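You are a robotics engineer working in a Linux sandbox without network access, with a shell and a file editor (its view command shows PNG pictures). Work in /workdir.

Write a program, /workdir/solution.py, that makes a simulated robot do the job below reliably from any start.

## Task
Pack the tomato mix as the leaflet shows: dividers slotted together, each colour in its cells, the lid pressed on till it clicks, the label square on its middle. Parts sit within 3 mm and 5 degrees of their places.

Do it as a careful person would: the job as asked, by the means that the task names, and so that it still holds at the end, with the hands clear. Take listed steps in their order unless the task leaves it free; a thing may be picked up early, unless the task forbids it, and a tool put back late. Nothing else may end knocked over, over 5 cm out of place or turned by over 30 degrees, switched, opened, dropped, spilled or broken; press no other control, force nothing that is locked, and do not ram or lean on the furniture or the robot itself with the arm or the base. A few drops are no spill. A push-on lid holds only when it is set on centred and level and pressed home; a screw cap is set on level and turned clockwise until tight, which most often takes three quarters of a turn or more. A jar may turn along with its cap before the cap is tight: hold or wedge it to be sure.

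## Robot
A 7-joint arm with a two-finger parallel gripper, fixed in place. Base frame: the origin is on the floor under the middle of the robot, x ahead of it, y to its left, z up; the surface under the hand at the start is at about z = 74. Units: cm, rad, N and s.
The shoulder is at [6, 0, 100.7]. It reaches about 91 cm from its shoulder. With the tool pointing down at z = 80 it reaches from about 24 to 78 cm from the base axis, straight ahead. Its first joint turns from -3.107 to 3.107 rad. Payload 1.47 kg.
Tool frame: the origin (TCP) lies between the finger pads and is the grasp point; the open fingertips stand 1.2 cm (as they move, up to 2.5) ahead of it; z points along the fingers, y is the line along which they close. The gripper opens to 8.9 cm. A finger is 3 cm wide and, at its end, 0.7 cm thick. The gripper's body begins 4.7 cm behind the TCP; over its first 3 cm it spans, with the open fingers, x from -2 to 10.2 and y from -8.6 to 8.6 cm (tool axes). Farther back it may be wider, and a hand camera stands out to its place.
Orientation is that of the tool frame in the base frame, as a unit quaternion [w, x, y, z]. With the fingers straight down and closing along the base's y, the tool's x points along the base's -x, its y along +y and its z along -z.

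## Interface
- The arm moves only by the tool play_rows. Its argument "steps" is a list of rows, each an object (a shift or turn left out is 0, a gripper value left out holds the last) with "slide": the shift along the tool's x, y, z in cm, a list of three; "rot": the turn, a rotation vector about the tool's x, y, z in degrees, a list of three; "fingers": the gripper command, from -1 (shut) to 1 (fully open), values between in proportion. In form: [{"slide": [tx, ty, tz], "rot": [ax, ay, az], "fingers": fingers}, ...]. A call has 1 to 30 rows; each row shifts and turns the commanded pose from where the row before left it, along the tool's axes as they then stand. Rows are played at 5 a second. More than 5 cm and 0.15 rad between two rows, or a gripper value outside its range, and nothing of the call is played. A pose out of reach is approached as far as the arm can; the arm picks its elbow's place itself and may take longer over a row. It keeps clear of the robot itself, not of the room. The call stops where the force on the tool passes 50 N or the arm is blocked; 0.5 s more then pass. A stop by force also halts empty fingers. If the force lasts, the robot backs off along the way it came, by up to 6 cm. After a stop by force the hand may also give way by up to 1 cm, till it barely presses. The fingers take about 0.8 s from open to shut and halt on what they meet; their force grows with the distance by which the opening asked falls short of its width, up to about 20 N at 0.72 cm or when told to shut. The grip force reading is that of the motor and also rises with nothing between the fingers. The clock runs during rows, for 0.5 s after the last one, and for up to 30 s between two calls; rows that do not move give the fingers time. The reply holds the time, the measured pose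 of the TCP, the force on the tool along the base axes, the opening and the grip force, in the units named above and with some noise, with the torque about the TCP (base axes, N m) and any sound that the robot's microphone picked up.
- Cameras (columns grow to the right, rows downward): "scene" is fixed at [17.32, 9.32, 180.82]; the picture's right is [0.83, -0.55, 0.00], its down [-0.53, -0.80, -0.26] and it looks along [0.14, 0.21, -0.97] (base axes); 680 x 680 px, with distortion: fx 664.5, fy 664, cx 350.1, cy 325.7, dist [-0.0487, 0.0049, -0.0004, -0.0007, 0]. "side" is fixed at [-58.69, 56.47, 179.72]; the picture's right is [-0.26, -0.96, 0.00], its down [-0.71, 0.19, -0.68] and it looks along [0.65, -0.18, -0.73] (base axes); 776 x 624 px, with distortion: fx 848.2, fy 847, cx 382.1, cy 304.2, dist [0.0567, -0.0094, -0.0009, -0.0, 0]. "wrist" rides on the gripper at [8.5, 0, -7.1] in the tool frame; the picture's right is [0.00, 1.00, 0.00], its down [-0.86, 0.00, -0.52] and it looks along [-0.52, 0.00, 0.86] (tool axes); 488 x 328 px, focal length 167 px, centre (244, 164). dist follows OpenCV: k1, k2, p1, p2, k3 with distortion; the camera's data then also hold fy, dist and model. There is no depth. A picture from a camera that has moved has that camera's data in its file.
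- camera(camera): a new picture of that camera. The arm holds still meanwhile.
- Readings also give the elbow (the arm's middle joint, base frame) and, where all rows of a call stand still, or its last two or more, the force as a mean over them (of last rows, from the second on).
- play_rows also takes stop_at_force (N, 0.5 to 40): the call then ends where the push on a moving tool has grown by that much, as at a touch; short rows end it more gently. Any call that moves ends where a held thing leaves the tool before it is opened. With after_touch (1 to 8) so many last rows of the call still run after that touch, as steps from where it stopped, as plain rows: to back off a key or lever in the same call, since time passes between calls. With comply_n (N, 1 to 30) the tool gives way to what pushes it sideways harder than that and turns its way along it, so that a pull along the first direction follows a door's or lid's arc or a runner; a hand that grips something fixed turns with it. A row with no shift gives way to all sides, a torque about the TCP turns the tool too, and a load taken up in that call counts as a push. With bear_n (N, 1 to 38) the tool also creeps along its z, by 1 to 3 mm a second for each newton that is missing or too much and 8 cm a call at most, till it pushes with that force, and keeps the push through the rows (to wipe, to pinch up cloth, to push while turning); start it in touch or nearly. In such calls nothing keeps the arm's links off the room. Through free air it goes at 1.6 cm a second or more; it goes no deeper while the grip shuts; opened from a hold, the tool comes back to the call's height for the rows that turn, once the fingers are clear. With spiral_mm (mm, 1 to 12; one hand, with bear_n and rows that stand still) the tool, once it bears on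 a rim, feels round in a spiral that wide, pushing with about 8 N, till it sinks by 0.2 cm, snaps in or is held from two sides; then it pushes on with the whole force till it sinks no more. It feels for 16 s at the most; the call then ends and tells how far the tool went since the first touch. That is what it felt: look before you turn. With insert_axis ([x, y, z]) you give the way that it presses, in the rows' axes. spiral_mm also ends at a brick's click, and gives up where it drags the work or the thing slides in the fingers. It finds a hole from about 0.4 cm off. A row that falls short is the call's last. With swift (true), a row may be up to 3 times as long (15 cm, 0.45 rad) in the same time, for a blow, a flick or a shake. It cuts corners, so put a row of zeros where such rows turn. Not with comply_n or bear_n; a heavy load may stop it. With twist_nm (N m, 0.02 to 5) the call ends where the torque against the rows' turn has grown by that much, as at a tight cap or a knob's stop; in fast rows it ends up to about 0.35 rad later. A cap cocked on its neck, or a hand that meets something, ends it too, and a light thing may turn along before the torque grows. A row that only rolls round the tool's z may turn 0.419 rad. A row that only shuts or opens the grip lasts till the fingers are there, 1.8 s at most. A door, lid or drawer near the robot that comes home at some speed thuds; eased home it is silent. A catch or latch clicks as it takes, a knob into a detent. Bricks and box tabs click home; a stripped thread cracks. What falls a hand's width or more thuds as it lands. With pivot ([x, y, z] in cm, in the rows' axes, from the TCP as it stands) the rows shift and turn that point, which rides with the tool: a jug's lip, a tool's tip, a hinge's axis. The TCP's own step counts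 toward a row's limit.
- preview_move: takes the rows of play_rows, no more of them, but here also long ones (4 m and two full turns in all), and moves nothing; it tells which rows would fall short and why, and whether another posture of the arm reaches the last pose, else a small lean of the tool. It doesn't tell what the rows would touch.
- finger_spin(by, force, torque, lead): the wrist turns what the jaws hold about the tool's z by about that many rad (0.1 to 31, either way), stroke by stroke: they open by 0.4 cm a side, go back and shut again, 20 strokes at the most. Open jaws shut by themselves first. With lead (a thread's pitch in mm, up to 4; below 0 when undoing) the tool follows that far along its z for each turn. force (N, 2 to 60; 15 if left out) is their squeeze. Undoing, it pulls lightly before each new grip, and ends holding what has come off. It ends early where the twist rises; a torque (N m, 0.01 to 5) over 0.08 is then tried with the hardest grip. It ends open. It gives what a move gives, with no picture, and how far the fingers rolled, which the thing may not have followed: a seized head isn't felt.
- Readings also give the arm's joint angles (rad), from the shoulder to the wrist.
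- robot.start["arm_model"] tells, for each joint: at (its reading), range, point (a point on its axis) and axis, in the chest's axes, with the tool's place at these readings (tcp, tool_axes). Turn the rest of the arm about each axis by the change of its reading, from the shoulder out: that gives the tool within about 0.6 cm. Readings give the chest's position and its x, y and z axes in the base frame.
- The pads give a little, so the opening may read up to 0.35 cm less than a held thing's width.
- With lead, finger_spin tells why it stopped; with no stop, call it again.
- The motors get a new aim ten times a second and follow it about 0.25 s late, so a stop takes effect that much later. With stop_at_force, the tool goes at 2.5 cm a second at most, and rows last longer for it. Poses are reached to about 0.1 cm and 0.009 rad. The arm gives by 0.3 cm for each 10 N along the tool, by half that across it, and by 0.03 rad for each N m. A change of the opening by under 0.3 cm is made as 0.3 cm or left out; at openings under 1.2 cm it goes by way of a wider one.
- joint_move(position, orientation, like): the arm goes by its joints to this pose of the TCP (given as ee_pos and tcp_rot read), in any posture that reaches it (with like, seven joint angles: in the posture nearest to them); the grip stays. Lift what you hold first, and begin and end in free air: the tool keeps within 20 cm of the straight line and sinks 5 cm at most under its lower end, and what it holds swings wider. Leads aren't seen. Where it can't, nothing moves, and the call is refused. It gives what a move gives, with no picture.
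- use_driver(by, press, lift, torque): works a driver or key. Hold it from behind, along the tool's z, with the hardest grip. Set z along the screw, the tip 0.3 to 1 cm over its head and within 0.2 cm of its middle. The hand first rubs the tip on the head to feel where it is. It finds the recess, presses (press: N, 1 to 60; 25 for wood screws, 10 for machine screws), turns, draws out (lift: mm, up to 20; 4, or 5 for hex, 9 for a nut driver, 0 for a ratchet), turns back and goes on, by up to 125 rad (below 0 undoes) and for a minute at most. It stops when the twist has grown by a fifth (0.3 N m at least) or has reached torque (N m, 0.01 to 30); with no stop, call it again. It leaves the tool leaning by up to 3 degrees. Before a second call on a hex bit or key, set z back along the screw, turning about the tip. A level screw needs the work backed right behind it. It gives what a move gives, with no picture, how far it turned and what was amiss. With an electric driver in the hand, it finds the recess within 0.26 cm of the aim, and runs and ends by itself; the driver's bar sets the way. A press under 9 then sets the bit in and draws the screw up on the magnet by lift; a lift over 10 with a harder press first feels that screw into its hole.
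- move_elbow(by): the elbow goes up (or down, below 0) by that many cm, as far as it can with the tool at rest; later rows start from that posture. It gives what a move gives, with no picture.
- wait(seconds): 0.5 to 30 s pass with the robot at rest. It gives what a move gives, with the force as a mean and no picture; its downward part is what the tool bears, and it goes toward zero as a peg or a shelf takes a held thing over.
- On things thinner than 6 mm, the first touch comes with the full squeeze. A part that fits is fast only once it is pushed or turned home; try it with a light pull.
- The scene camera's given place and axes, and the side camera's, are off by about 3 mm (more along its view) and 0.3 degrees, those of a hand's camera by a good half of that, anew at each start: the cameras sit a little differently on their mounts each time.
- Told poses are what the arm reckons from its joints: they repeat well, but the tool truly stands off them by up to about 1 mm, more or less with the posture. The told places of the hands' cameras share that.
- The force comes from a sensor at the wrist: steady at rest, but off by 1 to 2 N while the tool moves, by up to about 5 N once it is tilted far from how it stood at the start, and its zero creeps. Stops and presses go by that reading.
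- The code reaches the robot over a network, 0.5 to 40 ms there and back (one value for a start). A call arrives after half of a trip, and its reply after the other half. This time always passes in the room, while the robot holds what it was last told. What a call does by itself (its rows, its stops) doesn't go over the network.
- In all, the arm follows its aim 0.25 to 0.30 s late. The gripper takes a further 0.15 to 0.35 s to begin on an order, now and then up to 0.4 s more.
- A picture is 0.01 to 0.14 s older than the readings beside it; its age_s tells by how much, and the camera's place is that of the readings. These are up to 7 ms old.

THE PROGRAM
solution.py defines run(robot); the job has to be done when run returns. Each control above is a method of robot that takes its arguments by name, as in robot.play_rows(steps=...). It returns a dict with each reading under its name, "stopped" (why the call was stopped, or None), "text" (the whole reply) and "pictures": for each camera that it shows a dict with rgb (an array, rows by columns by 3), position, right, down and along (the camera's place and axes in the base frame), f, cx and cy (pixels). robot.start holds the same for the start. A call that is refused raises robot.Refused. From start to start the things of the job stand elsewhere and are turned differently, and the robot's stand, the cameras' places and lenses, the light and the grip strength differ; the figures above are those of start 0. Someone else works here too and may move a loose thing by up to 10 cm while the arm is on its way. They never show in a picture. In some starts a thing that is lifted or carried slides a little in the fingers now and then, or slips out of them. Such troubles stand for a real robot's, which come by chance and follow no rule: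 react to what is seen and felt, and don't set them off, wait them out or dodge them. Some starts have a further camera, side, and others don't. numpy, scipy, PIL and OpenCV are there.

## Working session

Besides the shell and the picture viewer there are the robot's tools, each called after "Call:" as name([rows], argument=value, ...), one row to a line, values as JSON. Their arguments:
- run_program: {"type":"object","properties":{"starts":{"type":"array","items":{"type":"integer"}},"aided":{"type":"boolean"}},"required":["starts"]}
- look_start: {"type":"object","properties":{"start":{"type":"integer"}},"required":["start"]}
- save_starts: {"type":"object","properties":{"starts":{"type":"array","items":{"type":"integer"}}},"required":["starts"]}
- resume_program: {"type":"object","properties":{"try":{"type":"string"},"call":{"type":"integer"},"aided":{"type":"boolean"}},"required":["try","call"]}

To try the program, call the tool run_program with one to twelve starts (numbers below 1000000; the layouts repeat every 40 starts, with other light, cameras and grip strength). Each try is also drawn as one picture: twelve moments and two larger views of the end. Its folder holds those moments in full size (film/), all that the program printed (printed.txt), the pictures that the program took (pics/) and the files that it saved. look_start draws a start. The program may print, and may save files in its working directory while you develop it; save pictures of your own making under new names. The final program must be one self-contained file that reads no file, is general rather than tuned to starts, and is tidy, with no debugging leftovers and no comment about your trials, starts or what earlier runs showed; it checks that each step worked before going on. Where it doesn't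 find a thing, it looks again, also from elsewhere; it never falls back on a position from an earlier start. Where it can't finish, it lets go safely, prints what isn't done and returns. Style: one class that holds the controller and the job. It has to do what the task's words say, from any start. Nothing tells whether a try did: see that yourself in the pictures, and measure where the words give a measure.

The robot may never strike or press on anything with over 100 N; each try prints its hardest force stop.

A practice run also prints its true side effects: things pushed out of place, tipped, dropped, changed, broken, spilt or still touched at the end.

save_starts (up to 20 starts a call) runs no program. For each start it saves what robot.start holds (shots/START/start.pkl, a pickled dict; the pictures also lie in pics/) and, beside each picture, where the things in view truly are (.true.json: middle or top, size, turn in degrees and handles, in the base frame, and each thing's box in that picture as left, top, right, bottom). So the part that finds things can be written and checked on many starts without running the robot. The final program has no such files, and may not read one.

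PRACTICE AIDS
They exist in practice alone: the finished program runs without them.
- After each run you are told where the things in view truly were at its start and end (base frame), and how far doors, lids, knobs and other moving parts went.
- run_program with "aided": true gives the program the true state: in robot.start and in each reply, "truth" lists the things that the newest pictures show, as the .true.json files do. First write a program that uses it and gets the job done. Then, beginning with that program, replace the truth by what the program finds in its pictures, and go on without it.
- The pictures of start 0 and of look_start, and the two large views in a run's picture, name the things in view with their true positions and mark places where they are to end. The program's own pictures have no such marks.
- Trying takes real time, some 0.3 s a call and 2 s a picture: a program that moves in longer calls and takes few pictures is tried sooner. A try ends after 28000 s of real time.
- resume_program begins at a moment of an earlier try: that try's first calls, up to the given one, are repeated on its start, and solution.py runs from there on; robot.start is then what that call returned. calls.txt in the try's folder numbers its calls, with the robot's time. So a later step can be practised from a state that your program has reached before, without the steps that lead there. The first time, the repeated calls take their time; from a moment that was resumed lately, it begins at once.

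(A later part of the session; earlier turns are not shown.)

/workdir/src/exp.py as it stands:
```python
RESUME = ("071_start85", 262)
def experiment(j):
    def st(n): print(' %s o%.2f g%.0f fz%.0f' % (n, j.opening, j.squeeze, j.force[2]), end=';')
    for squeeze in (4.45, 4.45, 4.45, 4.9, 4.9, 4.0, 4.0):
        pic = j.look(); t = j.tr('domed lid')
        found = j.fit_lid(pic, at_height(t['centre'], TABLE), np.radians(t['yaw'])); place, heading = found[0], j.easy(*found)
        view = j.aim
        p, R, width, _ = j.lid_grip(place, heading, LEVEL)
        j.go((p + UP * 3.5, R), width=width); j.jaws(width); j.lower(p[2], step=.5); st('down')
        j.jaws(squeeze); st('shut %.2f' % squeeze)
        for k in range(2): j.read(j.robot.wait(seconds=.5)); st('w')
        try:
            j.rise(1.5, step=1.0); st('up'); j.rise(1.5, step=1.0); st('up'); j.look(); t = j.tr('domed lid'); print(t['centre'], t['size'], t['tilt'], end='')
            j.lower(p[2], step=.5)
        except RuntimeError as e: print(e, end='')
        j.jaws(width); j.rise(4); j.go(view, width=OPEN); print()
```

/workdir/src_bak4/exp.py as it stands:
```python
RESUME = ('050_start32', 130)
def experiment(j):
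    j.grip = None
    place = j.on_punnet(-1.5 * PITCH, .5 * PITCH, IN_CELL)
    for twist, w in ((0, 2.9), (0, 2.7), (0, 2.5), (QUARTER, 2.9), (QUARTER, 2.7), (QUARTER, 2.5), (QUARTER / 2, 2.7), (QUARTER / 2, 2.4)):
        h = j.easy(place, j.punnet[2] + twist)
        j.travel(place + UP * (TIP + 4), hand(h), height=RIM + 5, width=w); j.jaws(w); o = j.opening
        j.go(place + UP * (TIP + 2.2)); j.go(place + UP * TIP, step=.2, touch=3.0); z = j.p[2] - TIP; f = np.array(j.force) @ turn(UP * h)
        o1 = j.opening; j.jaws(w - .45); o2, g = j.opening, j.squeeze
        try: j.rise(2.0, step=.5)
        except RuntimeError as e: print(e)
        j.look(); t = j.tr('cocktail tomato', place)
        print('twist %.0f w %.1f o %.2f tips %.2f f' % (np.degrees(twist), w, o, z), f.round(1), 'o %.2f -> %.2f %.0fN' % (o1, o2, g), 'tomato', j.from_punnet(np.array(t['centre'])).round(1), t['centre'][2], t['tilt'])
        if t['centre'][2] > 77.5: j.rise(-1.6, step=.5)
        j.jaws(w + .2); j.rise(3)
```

```bash
cd /workdir && cat mk.sh && echo 'RESUME = ("", 0)' > src/exp.py && sh mk.sh run && wc -l solution.py && awk 'length>120' solution.py | wc -l && python3 -m pyflakes solution.py 2>&1 | head; cat out.sh; ls
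```

```text
cd /workdir; cat src/a_head.py src/b_motion.py src/c_eyes.py src/d_job.py src/e_${1:-dev}.py > solution.py; [ "${1:-dev}" = dev ] && cat src/drop.py src/exp.py >> solution.py; python3 -m py_compile solution.py; wc -l solution.py
1637 solution.py
1637 solution.py
0
python3.13: No module named pyflakes
for d in $(ls -d /workdir/runs/${1:-$(ls /workdir/runs | tail -1 | cut -c1-3)}*); do echo "## $(basename $d)"; grep -v '^ *$' $d/printed.txt | python3 -c "
import sys,re
s=sys.stdin.read()
s=re.sub(r' z76.6 y[-0-9]* t[0-9]*| z76.5 y0 t0| tilt 0|   heard snap call \d+','',s)
def small(m): return '' if max(abs(float(x)) for x in m.group(1).split())<0.21 else m.group(0)
s=re.sub(r' +held corr [-.\d]+ err \[([-. \d]+)\]',small,s)
s=re.sub(r'(?:  =>)? \(([-.\d]+ [-.\d]+)\)',small,s)
s=re.sub(r' T(77\.9\d|78\.0\d|78\.9\d|79\.0\d)','.',s); s=re.sub(r' ([4-9]|1[01])N','+',s)
s=re.sub(r'(?<=[.+])\n',' ',s); s=re.sub(r' +',' ',s); s=re.sub(r'\nt ([\d.]+) calls (\d+).*',r' t\1',s); s=re.sub(r'Not done: ([^,]*),.*',r'NOT DONE \1',s)
print(s.replace('The tomato mix is packed.','OK').strip()[:1500])"; done
__pycache__
base.py
data
ed.py
explore.py
geo.py
iktest.py
kin.py
last.sh
lastl.sh
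lstat.py
mk.sh
o2.sh
o3.sh
off.py
out.sh
pics
run_069.py
runs
shots
show.py
sl.py
solution.py
src
src_bak1
src_bak2
src_bak3
src_bak4
src_bak5
start0
t1.py
t10.py
t11.py
t12.py
t13.py
t14.py
t15.py
t16.py
t17.py
t18.py
t19.py
t2.py
t3.py
t4.py
t5.py
t6.py
t7.py
t8.py
t9.py
t_card.py
t_edge.py
t_held.py
t_lid.py
t_lid2.py
t_lid3.py
t_tom.py
t_tom2.py
t_tom3.py
tab.py
tile.py
tr.py
tstat.py
v
```

```bash
cd /workdir && sed -n 1,560p solution.py
```

```text
"""Packs the tomato mix: dividers, tomatoes, lid and label. Units: cm, rad, N."""
from functools import partial
from itertools import product
from types import SimpleNamespace

import cv2
import numpy as np
from scipy.optimize import minimize
from scipy.spatial.transform import Rotation

UP = np.array([0.0, 0.0, 1.0])
LEVEL = np.eye(3)
QUARTER = np.pi / 2

# The robot.
OPEN = 8.9                   # widest opening of the jaws
TIP = 2.48                   # from the TCP to the ends of the shut fingers
TIP_HALF = 1.2               # half the width of a fingertip
MAST = np.array([-10.3, 17.0])
SCOOP = np.radians(40)       # dip of the fingers when they get under a flat divider
LEANS = np.radians([0, 5, 10, 15, 20, 30, 40, 50])

# Heights of the table and of what stands on it.
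TABLE = 74.0
RIM = TABLE + 4.6            # the punnet's rim
RACKED = TABLE + 3.6         # top edge of a divider in the rack
SEATED = TABLE + 4.0         # top edge of a divider in the punnet
IN_TRAY = TABLE + 2.0        # middle of a tomato in the tray
IN_CELL = TABLE + 2.6        # middle of a tomato in its cell
CLOSED = TABLE + 6.0         # top of the lid once it has clicked
DISPENSED = TABLE + 7.05     # the label on its dispenser
CLEAR = TABLE + 12.0         # the TCP travels at least this high

# Sizes of the parts.
PUNNET = (19.8, 10.0, 4.0)
LID = (20.5, 10.8, 2.1)
SKIRT = 0.35                 # height of the lid's outer wall
BOSS = 5.2                   # width of the lid's raised middle
LONG, SHORT, DIVIDER_HEIGHT = 19.0, 9.3, 3.0
BITE = {LONG: 1.5, SHORT: 1.0}   # how deep the fingers take a divider
PITCH = 4.8                  # from cell to cell
RACK_PITCH = 4.0             # from slot to slot
STAND = 12.5                 # so far before the punnet's middle the table is bare
TOMATO = 1.7                 # radius
LABEL = 6.0                  # length
HINGE = 0.7                  # from the label's middle to where its held part bends
CREEP = 0.04                 # the label comes to lie so far behind its aim
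DOTS = 1.12                  # from the label's middle to its row of dots
LEAFLET = (42.0, 13.5, 26.5)  # width, and how far back and up it reaches from its foot

# The leaflet's plan as the robot sees it, from left to right: first the front row, then the back row.
PLAN = (('red', 'yellow', 'green', 'orange'), ('green', 'orange', 'red', 'yellow'))


def unit(heading):
    return np.array([np.cos(heading), np.sin(heading), 0.0])


def heading_of(vector):
    return np.arctan2(vector[1], vector[0])


def wrap(angle, period=2 * np.pi):
    return (angle + period / 2) % period - period / 2


def turn(vector):
    return cv2.Rodrigues(np.asarray(vector, float))[0]


def turn_of(matrix):
    return Rotation.from_matrix(matrix).as_rotvec()


def at_height(point, z):
    return np.array([point[0], point[1], z], float)


def apart(a, b):
    """The level distance between two points."""
    return np.hypot(a[0] - b[0], a[1] - b[1])


def corners(xs, ys, zs):
    return np.array(list(product(xs, ys, zs)), float)


def hand(heading, lean=(0.0, 0.0)):
    """Tool axes: fingers down, camera toward heading, then tipped toward the level vector lean."""
    x = unit(heading)
    return turn([lean[1], -lean[0], 0]) @ np.column_stack([x, np.cross(-UP, x), -UP])


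def unhand(R):
    """The heading and lean from which hand() makes these tool axes."""
    level = np.hypot(R[0, 2], R[1, 2])
    lean = R[:2, 2] * np.arctan2(level, -R[2, 2]) / max(level, 1e-9)
    return heading_of(turn([-lean[1], lean[0], 0]) @ R[:, 0]), lean


def sideways(heading, pitch):
    """Tool axes: fingers toward heading and dipped by pitch, one above the other."""
    return hand(heading + QUARTER, unit(heading) * (QUARTER - pitch))


class Packer:
    """The controller and the job. A step that goes wrong raises RuntimeError and is tried again."""

    def __init__(self, robot):
        self.robot = robot
        start = robot.start
        self.sounds = ''
        self.random = np.random.default_rng(0)
        self.read(start)
        self.aim = (self.p, self.R)

        model, chest = start['arm_model'], np.array(start['chest position'])
        self.rest = np.array(model['at'])
        self.limits = np.array(model['range']) + [0.1, -0.1]
        self.joint_points = np.array(model['point']) + chest
        self.joint_axes = np.array(model['axis']) / np.linalg.norm(model['axis'], axis=1)[:, None]
        self.rest_pose = (np.array(model['tcp']) + chest,
                          Rotation.from_matrix(np.transpose(model['tool_axes'])).as_matrix())
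        self.shoulder = self.joint_points[1]

        wrist, scene = start['pictures']['wrist'], start['pictures']['scene']
        self.mount = self.R.T @ (wrist['position'] - self.p)
        self.mount_axes = np.array([wrist['right'], wrist['down'], wrist['along']]) @ self.R
        self.mount_error = np.zeros(6)
        eye, sight = np.array(scene['position']), np.array(scene['along'])
        self.centre = eye + sight * (TABLE - eye[2]) / sight[2]
        self.gains = {}          # each camera's white balance
        self.overview = None     # the last picture of the whole table
        self.punnet = None       # (x, y, heading) of the punnet's rim
        self.leaflet = None      # the middle and heading of its foot
        self.grip = None         # the tool's pose in the frame of the held part
        self.taken_at = None     # the tool's pose when it took that part
        self.tries = 0           # how often the step in work has gone wrong
        self.trail = []          # where the part in work was seen or left the fingers, latest last
        self.slot = None         # place and heading of the last divider taken from the rack
        self.seated = []         # length and place of each divider in the punnet
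        self.label = None        # how the label sits in the fingers
        self.lid_rest = None     # the lid's place and heading while it rests loose on the punnet

    # ---------------------------------------------------------------- the arm's geometry

    def forward(self, q):
        """The tool's place and axes, and the joints' points and axes, at joint angles q."""
        R, t, points, axes = np.eye(3), np.zeros(3), [], []
        for point, axis, angle in zip(self.joint_points, self.joint_axes, q - self.rest):
            points.append(R @ point + t)
            axes.append(R @ axis)
            step = turn(axis * angle)
            t, R = t + R @ (point - step @ point), R @ step
        return R @ self.rest_pose[0] + t, R @ self.rest_pose[1], np.array(points), np.array(axes)

    def inverse(self, p, R, seed=None):
        """Joint angles near seed (elbow up if left out) that reach the pose, or None."""
        if seed is None:
            seed = [self.azimuth(p), 0.3, 0, 1.5, 0, 1.2, wrap(self.azimuth(p) - unhand(R)[0])]
        q = np.array(seed, float)
        for k in range(80):
            now, axes_now, points, axes = self.forward(q)
            miss = np.r_[(p - now) / 30, cv2.Rodrigues(R @ axes_now.T)[0].ravel()]
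            jacobian = np.vstack([np.cross(axes, now - points).T / 30, axes.T])
            solver = jacobian.T @ np.linalg.inv(jacobian @ jacobian.T + 1e-3 * np.eye(6))
            change = solver @ miss
            if k < 50:
                change += (np.eye(7) - solver @ jacobian)[:, 2] * (seed[2] - q[2]) / 2
            size = np.abs(change).max()
            q = np.clip(q + change * 0.3 / max(size, 0.3), *self.limits.T)
            if size < 1e-4:
                break
        return q if np.linalg.norm(miss) < 2e-3 else None

    def azimuth(self, point):
        return heading_of(point - self.shoulder)

    def easy(self, point, heading):
        """Of heading and its opposite, the one that twists the wrist less at point."""
        return self.azimuth(point) + wrap(heading - self.azimuth(point), np.pi)

    def reaches(self, p, R, margin=0.8):
        return self.inverse(p + margin * unit(self.azimuth(p)), R) is not None

    def clears_leaflet(self, p, R):
        if self.leaflet is None:
            return True
        body = np.r_[corners((0, 5, 10.2), (-2.5, 2.5), (-4.7,)), corners((-2, 2), (-8.6, 8.6), (-4.7,))]
        foot, heading = self.leaflet
        (right, back, up), (width, depth, height) = ((p + body @ R.T - foot) @ turn(UP * heading)).T, LEAFLET
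        return np.all((np.abs(right) > width / 2 + 1.5) | (back < up * depth / height - 1))

    def pointing_at(self, point, back, heading):
        """The most upright pose in reach that has point on the tool's axis, back cm ahead of the TCP."""
        for lean in LEANS:
            R = hand(heading, unit(self.azimuth(point)) * lean)
            p = point - R[:, 2] * back
            if self.clears_leaflet(p, R) and self.reaches(p + UP * 4, R):
                return p, R
        raise RuntimeError('it is out of reach')

    def in_plane(self, point, back, heading, pivot):
        """As pointing_at, but the tool leans within the upright plane of that heading. Where that is not
        enough, the plane tips about its line at height pivot. Gives the pose, and the pose before tipping."""
        axis, middle = -unit(heading) * np.sign(wrap(heading - self.azimuth(point))), at_height(point, pivot)
        for tip, lean in sorted(product(LEANS[:4], LEANS), key=lambda pair: 5 * pair[0] + pair[1]):
            R, tipping = hand(heading, unit(heading) * lean), turn(axis * tip)
            p = point - R[:, 2] * back
            pose = middle + tipping @ (p - middle), tipping @ R
            if self.reaches(pose[0] + UP * 4, pose[1]):
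                return pose, (p, R)
        raise RuntimeError('it is out of reach')

    @staticmethod
    def tip(width):
        """How far the fingertips stand ahead of the TCP at an opening."""
        return np.interp(width, [3.6, 4.5, 5.3, 6.7, OPEN], [TIP, 2.37, 2.28, 1.97, 1.28])

    # ---------------------------------------------------------------- moving

    def read(self, reply):
        """Keeps a reply's readings and tells whether its move ended at a touch."""
        self.p = np.array(reply['ee_pos'], float)
        self.R = Rotation.from_quat(np.roll(reply['tcp_rot'], -1)).as_matrix()
        self.q = np.array(reply['joint angles'])
        self.opening = reply['opening']
        self.sounds += str(reply.get('heard') or '')
        stopped = reply.get('stopped')
        if not stopped or 'changed by as much' in stopped:
            return bool(stopped)
        self.aim = (self.p, self.R)
        if 'left the tool' in stopped:
            self.grip = self.label = None
            self.trail.append(self.p)
            raise RuntimeError('it slipped out of the fingers')
        raise RuntimeError(f'the arm stopped: {stopped}')

    def line(self, start, end, step):
        """Poses from start to end, a row apart. Wide turns go the way that spares the wrist."""
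        (p0, R0), (p1, R1) = start, end
        twist = turn_of(R0.T @ R1)
        if np.linalg.norm(twist) < 1.0:
            n = int(max(np.linalg.norm(p1 - p0) / step, np.linalg.norm(twist) / min(0.14, step / 10))) + 1
            return [(p0 + (p1 - p0) * t, R0 @ turn(twist * t)) for t in np.arange(1, n + 1) / n]
        (h0, lean0), (h1, lean1) = unhand(R0), unhand(R1)
        a0 = self.azimuth(p0)
        a1 = a0 + wrap(self.azimuth(p1) - a0)
        h0, h1 = a0 + wrap(h0 - a0), a1 + wrap(h1 - a1)
        n = int(max(np.linalg.norm(p1 - p0) / step, np.hypot(h1 - h0, apart(lean1, lean0)) / 0.13)) + 1
        return [(p0 + (p1 - p0) * t, hand(h0 + (h1 - h0) * t, lean0 + (lean1 - lean0) * t))
                for t in np.arange(1, n + 1) / n]

    def go(self, *way, step=4.0, width=None, touch=None):
        """Moves through points or poses, step cm a row at most.
        With touch (N), tells whether a contact ended the move."""
        poses = [self.aim]
        for goal in way:
            poses += self.line(poses[-1], goal if isinstance(goal, tuple) else (goal, poses[-1][1]), step)
        rows = [{'slide': (Ra.T @ (pb - pa)).tolist(), 'rot': np.degrees(turn_of(Ra.T @ Rb)).tolist()}
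                for (pa, Ra), (pb, Rb) in zip(poses, poses[1:])]
        if width is not None:
            rows[0]['fingers'] = self.fingers(width)
        guard = {'stop_at_force': touch} if touch else {}
        for k in range(0, len(rows), 30):
            if self.read(self.robot.play_rows(steps=rows[k:k + 30], **guard)):
                start, course = poses[0][0], poses[-1][0] - poses[0][0]
                self.aim = (start + course * ((self.p - start) @ course) / (course @ course), poses[-1][1])
                return True
        self.aim = poses[-1]
        if not touch and np.linalg.norm(self.p - self.aim[0]) > 1.5:
            self.aim = (self.p, self.R)
            raise RuntimeError('the arm fell short of its aim')
        return False

    def rise(self, by, **how):
        self.go(self.aim[0] + UP * by, **how)

    def lower(self, z, force=4.0, step=0.2):
        """Lowers the TCP to z, or till it is stopped twice at one height; tells whether it was."""
        last = np.inf
        for _ in range(8):
            if self.aim[0][2] < z + 0.05 or not self.go(at_height(self.aim[0], z), step=step, touch=force):
                return False
            if last - self.p[2] < 0.12:
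                break
            last = self.p[2]
        return True

    def travel(self, p, R, height=CLEAR, **how):
        """Up, across at no less than height, and down to the pose."""
        way = [at_height(self.aim[0], height)] if self.aim[0][2] < height - 0.1 else []
        if p[2] < height - 0.1:
            way.append((at_height(p, height), R))
        self.go(*way, (p, R), **how)

    def swing(self, p, R, q=None):
        """Goes to a pose by the joints, well above everything on the table."""
        if self.aim[0][2] < CLEAR + 4:
            self.go(at_height(self.aim[0], CLEAR + 4.5) - 2 * unit(self.azimuth(self.aim[0])))
        q = self.inverse(p, R) if q is None else q
        if q is None:
            raise RuntimeError('it is out of reach')
        self.by_joints(p, R, q)

    def by_joints(self, p, R, q, splits=3):
        """A move that the robot refuses in one piece is made in two halves."""
        quaternion = np.roll(Rotation.from_matrix(R).as_quat(), 1)
        try:
            self.read(self.robot.joint_move(position=p.tolist(), orientation=quaternion.tolist(), like=q.tolist()))
        except self.robot.Refused:
            if not splits:
                raise
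            posture = (self.q + q) / 2
            midway, axes = self.forward(posture)[:2]
            self.by_joints(at_height(midway, max(midway[2], CLEAR + 4)), axes, posture, splits - 1)
            self.by_joints(p, R, q, splits - 1)
        self.aim = (p, R)

    @staticmethod
    def fingers(width):
        return float(np.clip(2 * width / OPEN - 1, -1, 1))

    def jaws(self, width):
        self.read(self.robot.play_rows(steps=[{'fingers': self.fingers(width)}]))
        return self.opening

    # ---------------------------------------------------------------- holding a part

    def hold(self, place, heading, pose=None):
        """Notes that the held part is at place with that heading, with the tool at pose or where it is now."""
        (p, R), back = pose or self.aim, turn(-UP * heading)
        self.grip = (back @ (p - place), back @ R)

    def held(self):
        """The held part's place and heading."""
        spin = self.aim[1] @ self.grip[1].T
        return self.aim[0] - spin @ self.grip[0], heading_of(spin[:, 0])

    def carrying(self, place, heading):
        """The tool's pose that puts the held part at place with that heading."""
        spin = turn(UP * heading)
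        return place + spin @ self.grip[0], spin @ self.grip[1]

    def pinch(self, p, R, width, squeeze, holds):
        """Comes down on a part with the jaws at width and closes them to squeeze.
        They must then read an opening within the range holds."""
        self.go((p + UP * 3.5, R), width=width)
        self.jaws(width)
        if self.lower(p[2], step=0.5) and self.p[2] > p[2] + 0.4:
            raise RuntimeError('the fingers met something on the way down')
        if not holds[0] < self.jaws(squeeze) < holds[1]:
            self.jaws(width)
            raise RuntimeError('the fingers missed it')
        self.taken_at = (p, R, width)

    def release(self, width):
        self.grip = None
        self.trail.append(self.p)
        self.jaws(width)

    def let_go(self):
        """Sets what is held back where it was taken, and raises the hand. A label stays in the fingers."""
        if self.grip is not None:
            p, R, width = self.taken_at
            self.travel(p + UP * 4, R, step=2.0)
            self.lower(p[2], step=0.4)
            self.release(width)
        self.go(at_height(self.aim[0], max(self.aim[0][2], CLEAR)))
        if self.label is None:
            self.jaws(OPEN)
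        self.swing(*self.lookout())

    # ---------------------------------------------------------------- pictures

    def prepare(self, shot, camera, width):
        """A picture in units of the table's brightness, with its corrected camera."""
        origin = np.array(shot['position'], float)
        axes = np.array([shot['right'], shot['down'], shot['along']], float)
        pic = SimpleNamespace(
            rgb=shot['rgb'].astype(np.float32), origin=origin, axes=axes,
            focal=np.array([shot['f'], shot.get('fy', shot['f'])]),
            middle=np.array([shot['cx'], shot['cy']]), dist=shot.get('dist'),
            free=np.ones(shot['rgb'].shape[:2], np.uint8))
        if camera == 'wrist':
            pic.R = axes.T @ self.mount_axes
            pic.p = origin - pic.R @ self.mount
            pic.origin = origin + pic.R @ self.mount_error[:3]
            pic.axes = axes @ pic.R @ turn(-self.mount_error[3:]) @ pic.R.T
            self.mask_fingers(pic, width)
        if camera not in self.gains:
            self.gains[camera] = self.table_colour(pic)
        pic.rgb /= self.gains[camera]
        return pic

    def blank(self, pic, vertices):
        """Takes a convex body out of the picture's plain view."""
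        cv2.fillConvexPoly(pic.free, cv2.convexHull(np.int32(np.round(self.project(pic, vertices)))), 0)

    def mask_fingers(self, pic, width):
        tip, half = self.tip(width), width / 2
        parts = [corners((-1.3, 1.3), (half - 0.1, half + 0.8), (tip - 2.2, tip + 0.1)),
                 corners((-1.5, 1.5), (half - 0.1, half + 1.4), (tip - 4.6, tip - 1.9)),
                 np.r_[corners((-1.9, 1.9), (half - 0.1, half + 1.9), (tip - 3.9,)),
                       corners((-1.9, 1.9), (0.4, half + 5.5), (-5.5,))]]
        for part, side in product(parts, (1, -1)):
            self.blank(pic, pic.p + (part * [1, side, 1]) @ pic.R.T)
        pic.free[int(self.project(pic, pic.p + pic.R @ [3.0, 0, -4.7])[0, 1]):] = 0

    def table_colour(self, pic):
        """The bare table, which is a slightly bluish grey, sets the white balance."""
        rgb, seen = self.ortho(pic, at_height(self.centre, TABLE), 0.0, (30, 30), 0.5)
        pixels = rgb[seen]
        level = pixels.mean(1)
        low, high = np.percentile(level, (15, 45))
        return np.float32(np.median(pixels[(level >= low) & (level <= high)], 0) / [0.95, 1.0, 1.04])

    @staticmethod
    def project(pic, points):
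        local = (np.reshape(points, (-1, 3)) - pic.origin) @ pic.axes.T
        xy = local[:, :2] / np.maximum(local[:, 2:], 0.1)
        if pic.dist is not None:
            k1, k2, p1, p2, k3 = pic.dist
            x, y = np.clip(xy, -1.5, 1.5).T
            rr = x * x + y * y
            radial = 1 + rr * (k1 + rr * (k2 + rr * k3))
            xy = np.column_stack([x * radial + 2 * p1 * x * y + p2 * (rr + 2 * x * x),
                                  y * radial + 2 * p2 * x * y + p1 * (rr + 2 * y * y)])
        return xy * pic.focal + pic.middle

    @staticmethod
    def sample(pic, uv):
        """Colours at a grid of pixel places, and which of them are in plain view."""
        uv = np.float32(uv)
        return (cv2.remap(pic.rgb, uv, None, cv2.INTER_LINEAR, borderMode=cv2.BORDER_REPLICATE),
                cv2.remap(pic.free, uv, None, cv2.INTER_NEAREST) > 0)

    def lookup(self, pic, layer, points):
        """What a layer of the picture holds at a grid of points."""
        return cv2.remap(layer, np.float32(self.project(pic, points).reshape(len(points), -1, 2)), None,
                         cv2.INTER_LINEAR)

    def ortho(self, pic, centre, heading, half, res):
        """The level plane round centre as seen from above; its columns run along heading."""
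        u, v = (np.arange(-round(h / res), round(h / res) + 1) * res for h in half)
        points = centre + u[None, :, None] * unit(heading) + v[:, None, None] * unit(heading + QUARTER)
        return self.sample(pic, self.project(pic, points).reshape(len(v), len(u), 2))

    def sweep(self, pic, centre, radius, margin, res, headings, features, score):
        """The best (score, place, heading) of a pattern within radius of centre."""
        layers = np.float32(features(*self.ortho(pic, centre, 0.0, (radius + margin,) * 2, res)))
        n = len(layers) // 2
        rows, cols = np.mgrid[-n:n + 1, -n:n + 1]
        outside = np.hypot(rows, cols) * res > radius
        best = (-np.inf, centre, 0.0)
        for heading in headings:
            matrix = cv2.getRotationMatrix2D((n, n), np.degrees(heading), 1)
            turned = cv2.warpAffine(layers, matrix, (2 * n + 1,) * 2)

            def box(layer, du, dv, u=0.0, v=0.0):
                size = tuple(2 * int(d / res / 2) + 1 for d in (du, dv))
                return np.roll(cv2.blur(layer, size), (-round(v / res), -round(u / res)), (0, 1))

            scores = score(turned, box)
            scores[outside] = -np.inf
            i, j = np.unravel_index(np.argmax(scores), scores.shape)
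            if scores[i, j] > best[0]:
                shift = (j - n) * unit(heading) + (i - n) * unit(heading + QUARTER)
                best = (scores[i, j], centre + shift * res, heading)
        return best

    def fit_outline(self, pics, shape, x, spread, channel, contrast, use=None):
        """Fits the outline of the convex body shape(x, pic) to the edges at which channel rises
        toward its inside. Returns x and the share of the outline that was found."""
        start = x = np.array(x, float)
        spread = np.array(spread, float)
        share = 0.0
        for reach in (6, 3, 2):
            marks = [self.edge_marks(pic, shape(x, pic), channel, reach, use) for pic in pics]
            weight = np.concatenate([np.clip(m.strength / contrast, 0, 1) ** 2 for m in marks])
            if len(weight) < 8:
                return x, 0.0

            def misses(x):
                return np.concatenate([
                    np.sum((self.project(pic, m.mix @ shape(x, pic)) - m.found) * m.normal, 1)
                    for pic, m in zip(pics, marks)])

            for scale in (reach / 2, reach / 3, reach / 4, reach / 4):
                miss = misses(x)
                slope = np.column_stack([(misses(x + d) - miss) / 0.01 for d in np.diag(spread * 0.01)])
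                w = weight / (1 + (miss / scale) ** 2) ** 2
                step = np.linalg.solve(slope.T @ (slope * w[:, None]) + np.eye(len(x)),
                                       slope.T @ (w * miss) + (x - start) / spread)
                x = x - step * spread
            share = np.mean((np.abs(misses(x)) < 1.0) & (weight > 0.25))
        return x, share

    def edge_marks(self, pic, vertices, channel, reach, use):
        """Points along a convex body's outline, each with the nearest edge across it."""
        uv = self.project(pic, vertices)
        hull = cv2.convexHull(np.float32(uv), returnPoints=False).ravel()
        mix, normal = [np.zeros((0, len(uv)))], [np.zeros((0, 2))]
        for a, b in zip(hull, np.roll(hull, -1)):
            along = uv[b] - uv[a]
            length = np.linalg.norm(along)
            if length < 1 or (use is not None and not (use[a] and use[b])):
                continue
            count = int(np.clip(length / 3, 1, 80))
            t = (np.arange(count) + 0.5) / count
            mix.append(np.outer(1 - t, np.eye(len(uv))[a]) + np.outer(t, np.eye(len(uv))[b]))
            across = np.array([-along[1], along[0]]) / length
            normal.append(np.tile(across * np.sign(across @ (uv.mean(0) - uv[a])), (count, 1)))
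        mix, normal = np.concatenate(mix), np.concatenate(normal)
        if not len(mix):
            return SimpleNamespace(mix=mix, normal=normal, found=normal, strength=np.zeros(0))
        steps = np.arange(-reach - 1.5, reach + 1.6, 0.5)
        points = self.project(pic, mix @ vertices)
        grid = points[:, None] + normal[:, None] * steps[:, None]
        views = [self.sample(pic, grid + k * normal[:, None, ::-1] * [1, -1]) for k in (-1, 0, 1)]
        profile = channel(np.mean([rgb for rgb, _ in views], 0))
        rise, steps = profile[:, 4:] - profile[:, :-4], steps[2:-2]
        k = 1 + np.argmax((rise * np.exp(-0.5 * (steps / reach) ** 2))[:, 1:-1], 1)
        before, peak, after = (rise[np.arange(len(k)), k + d] for d in (-1, 0, 1))
        fine = np.clip((after - before) / np.maximum(2 * (2 * peak - before - after), 1e-6), -1, 1)
        found = points + normal * (steps[k] + 0.5 * fine)[:, None]
        seen = views[1][1].all(1)
        return SimpleNamespace(mix=mix[seen], normal=normal[seen], found=found[seen], strength=peak[seen])

    def fit_pose(self, merit, places, tilts, spread):
        """The place and axes with the best merit(places, axes): a random search that narrows. It begins at
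        places, at any heading, rolled and pitched by up to tilts."""
        turns = Rotation.from_euler('xyz', self.random.uniform(-1, 1, (len(places), 3)) * [*tilts, QUARTER])
        for scale in np.geomspace(1, 0.03, 24):
            parents = np.resize(np.argsort(-merit(places, turns.as_matrix()))[:60], 1200)
            change = scale * self.random.normal(size=(1200, 6)) * self.random.uniform(size=(1200, 1)) * spread
            change[:60] = 0
            places = places[parents] + turns[parents].apply(change[:, :3])
            turns = turns[parents] * Rotation.from_rotvec(change[:, 3:])
        return places[0], turns[0].as_matrix()

    # ---------------------------------------------------------------- finding the parts

    @staticmethod
    def blue(rgb):
        return rgb[..., 2] - rgb[..., 0]

    @staticmethod
    def tint(rgb):
        """Red against blue whatever the shade: above 0 for card, below 0 for the punnet."""
        return (rgb[..., 0] - rgb[..., 2]) / (rgb[..., 0] + rgb[..., 2] + 0.1)

    @staticmethod
    def placed(vertices, x, z):
        return vertices @ turn(UP * x[2]).T + [x[0], x[1], z]

    def spot_punnet(self, pic, near, radius):
        def features(rgb, seen):
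            return np.dstack([(self.tint(rgb) < -0.2) & seen, (rgb.min(2) > 1.3) & seen])
```

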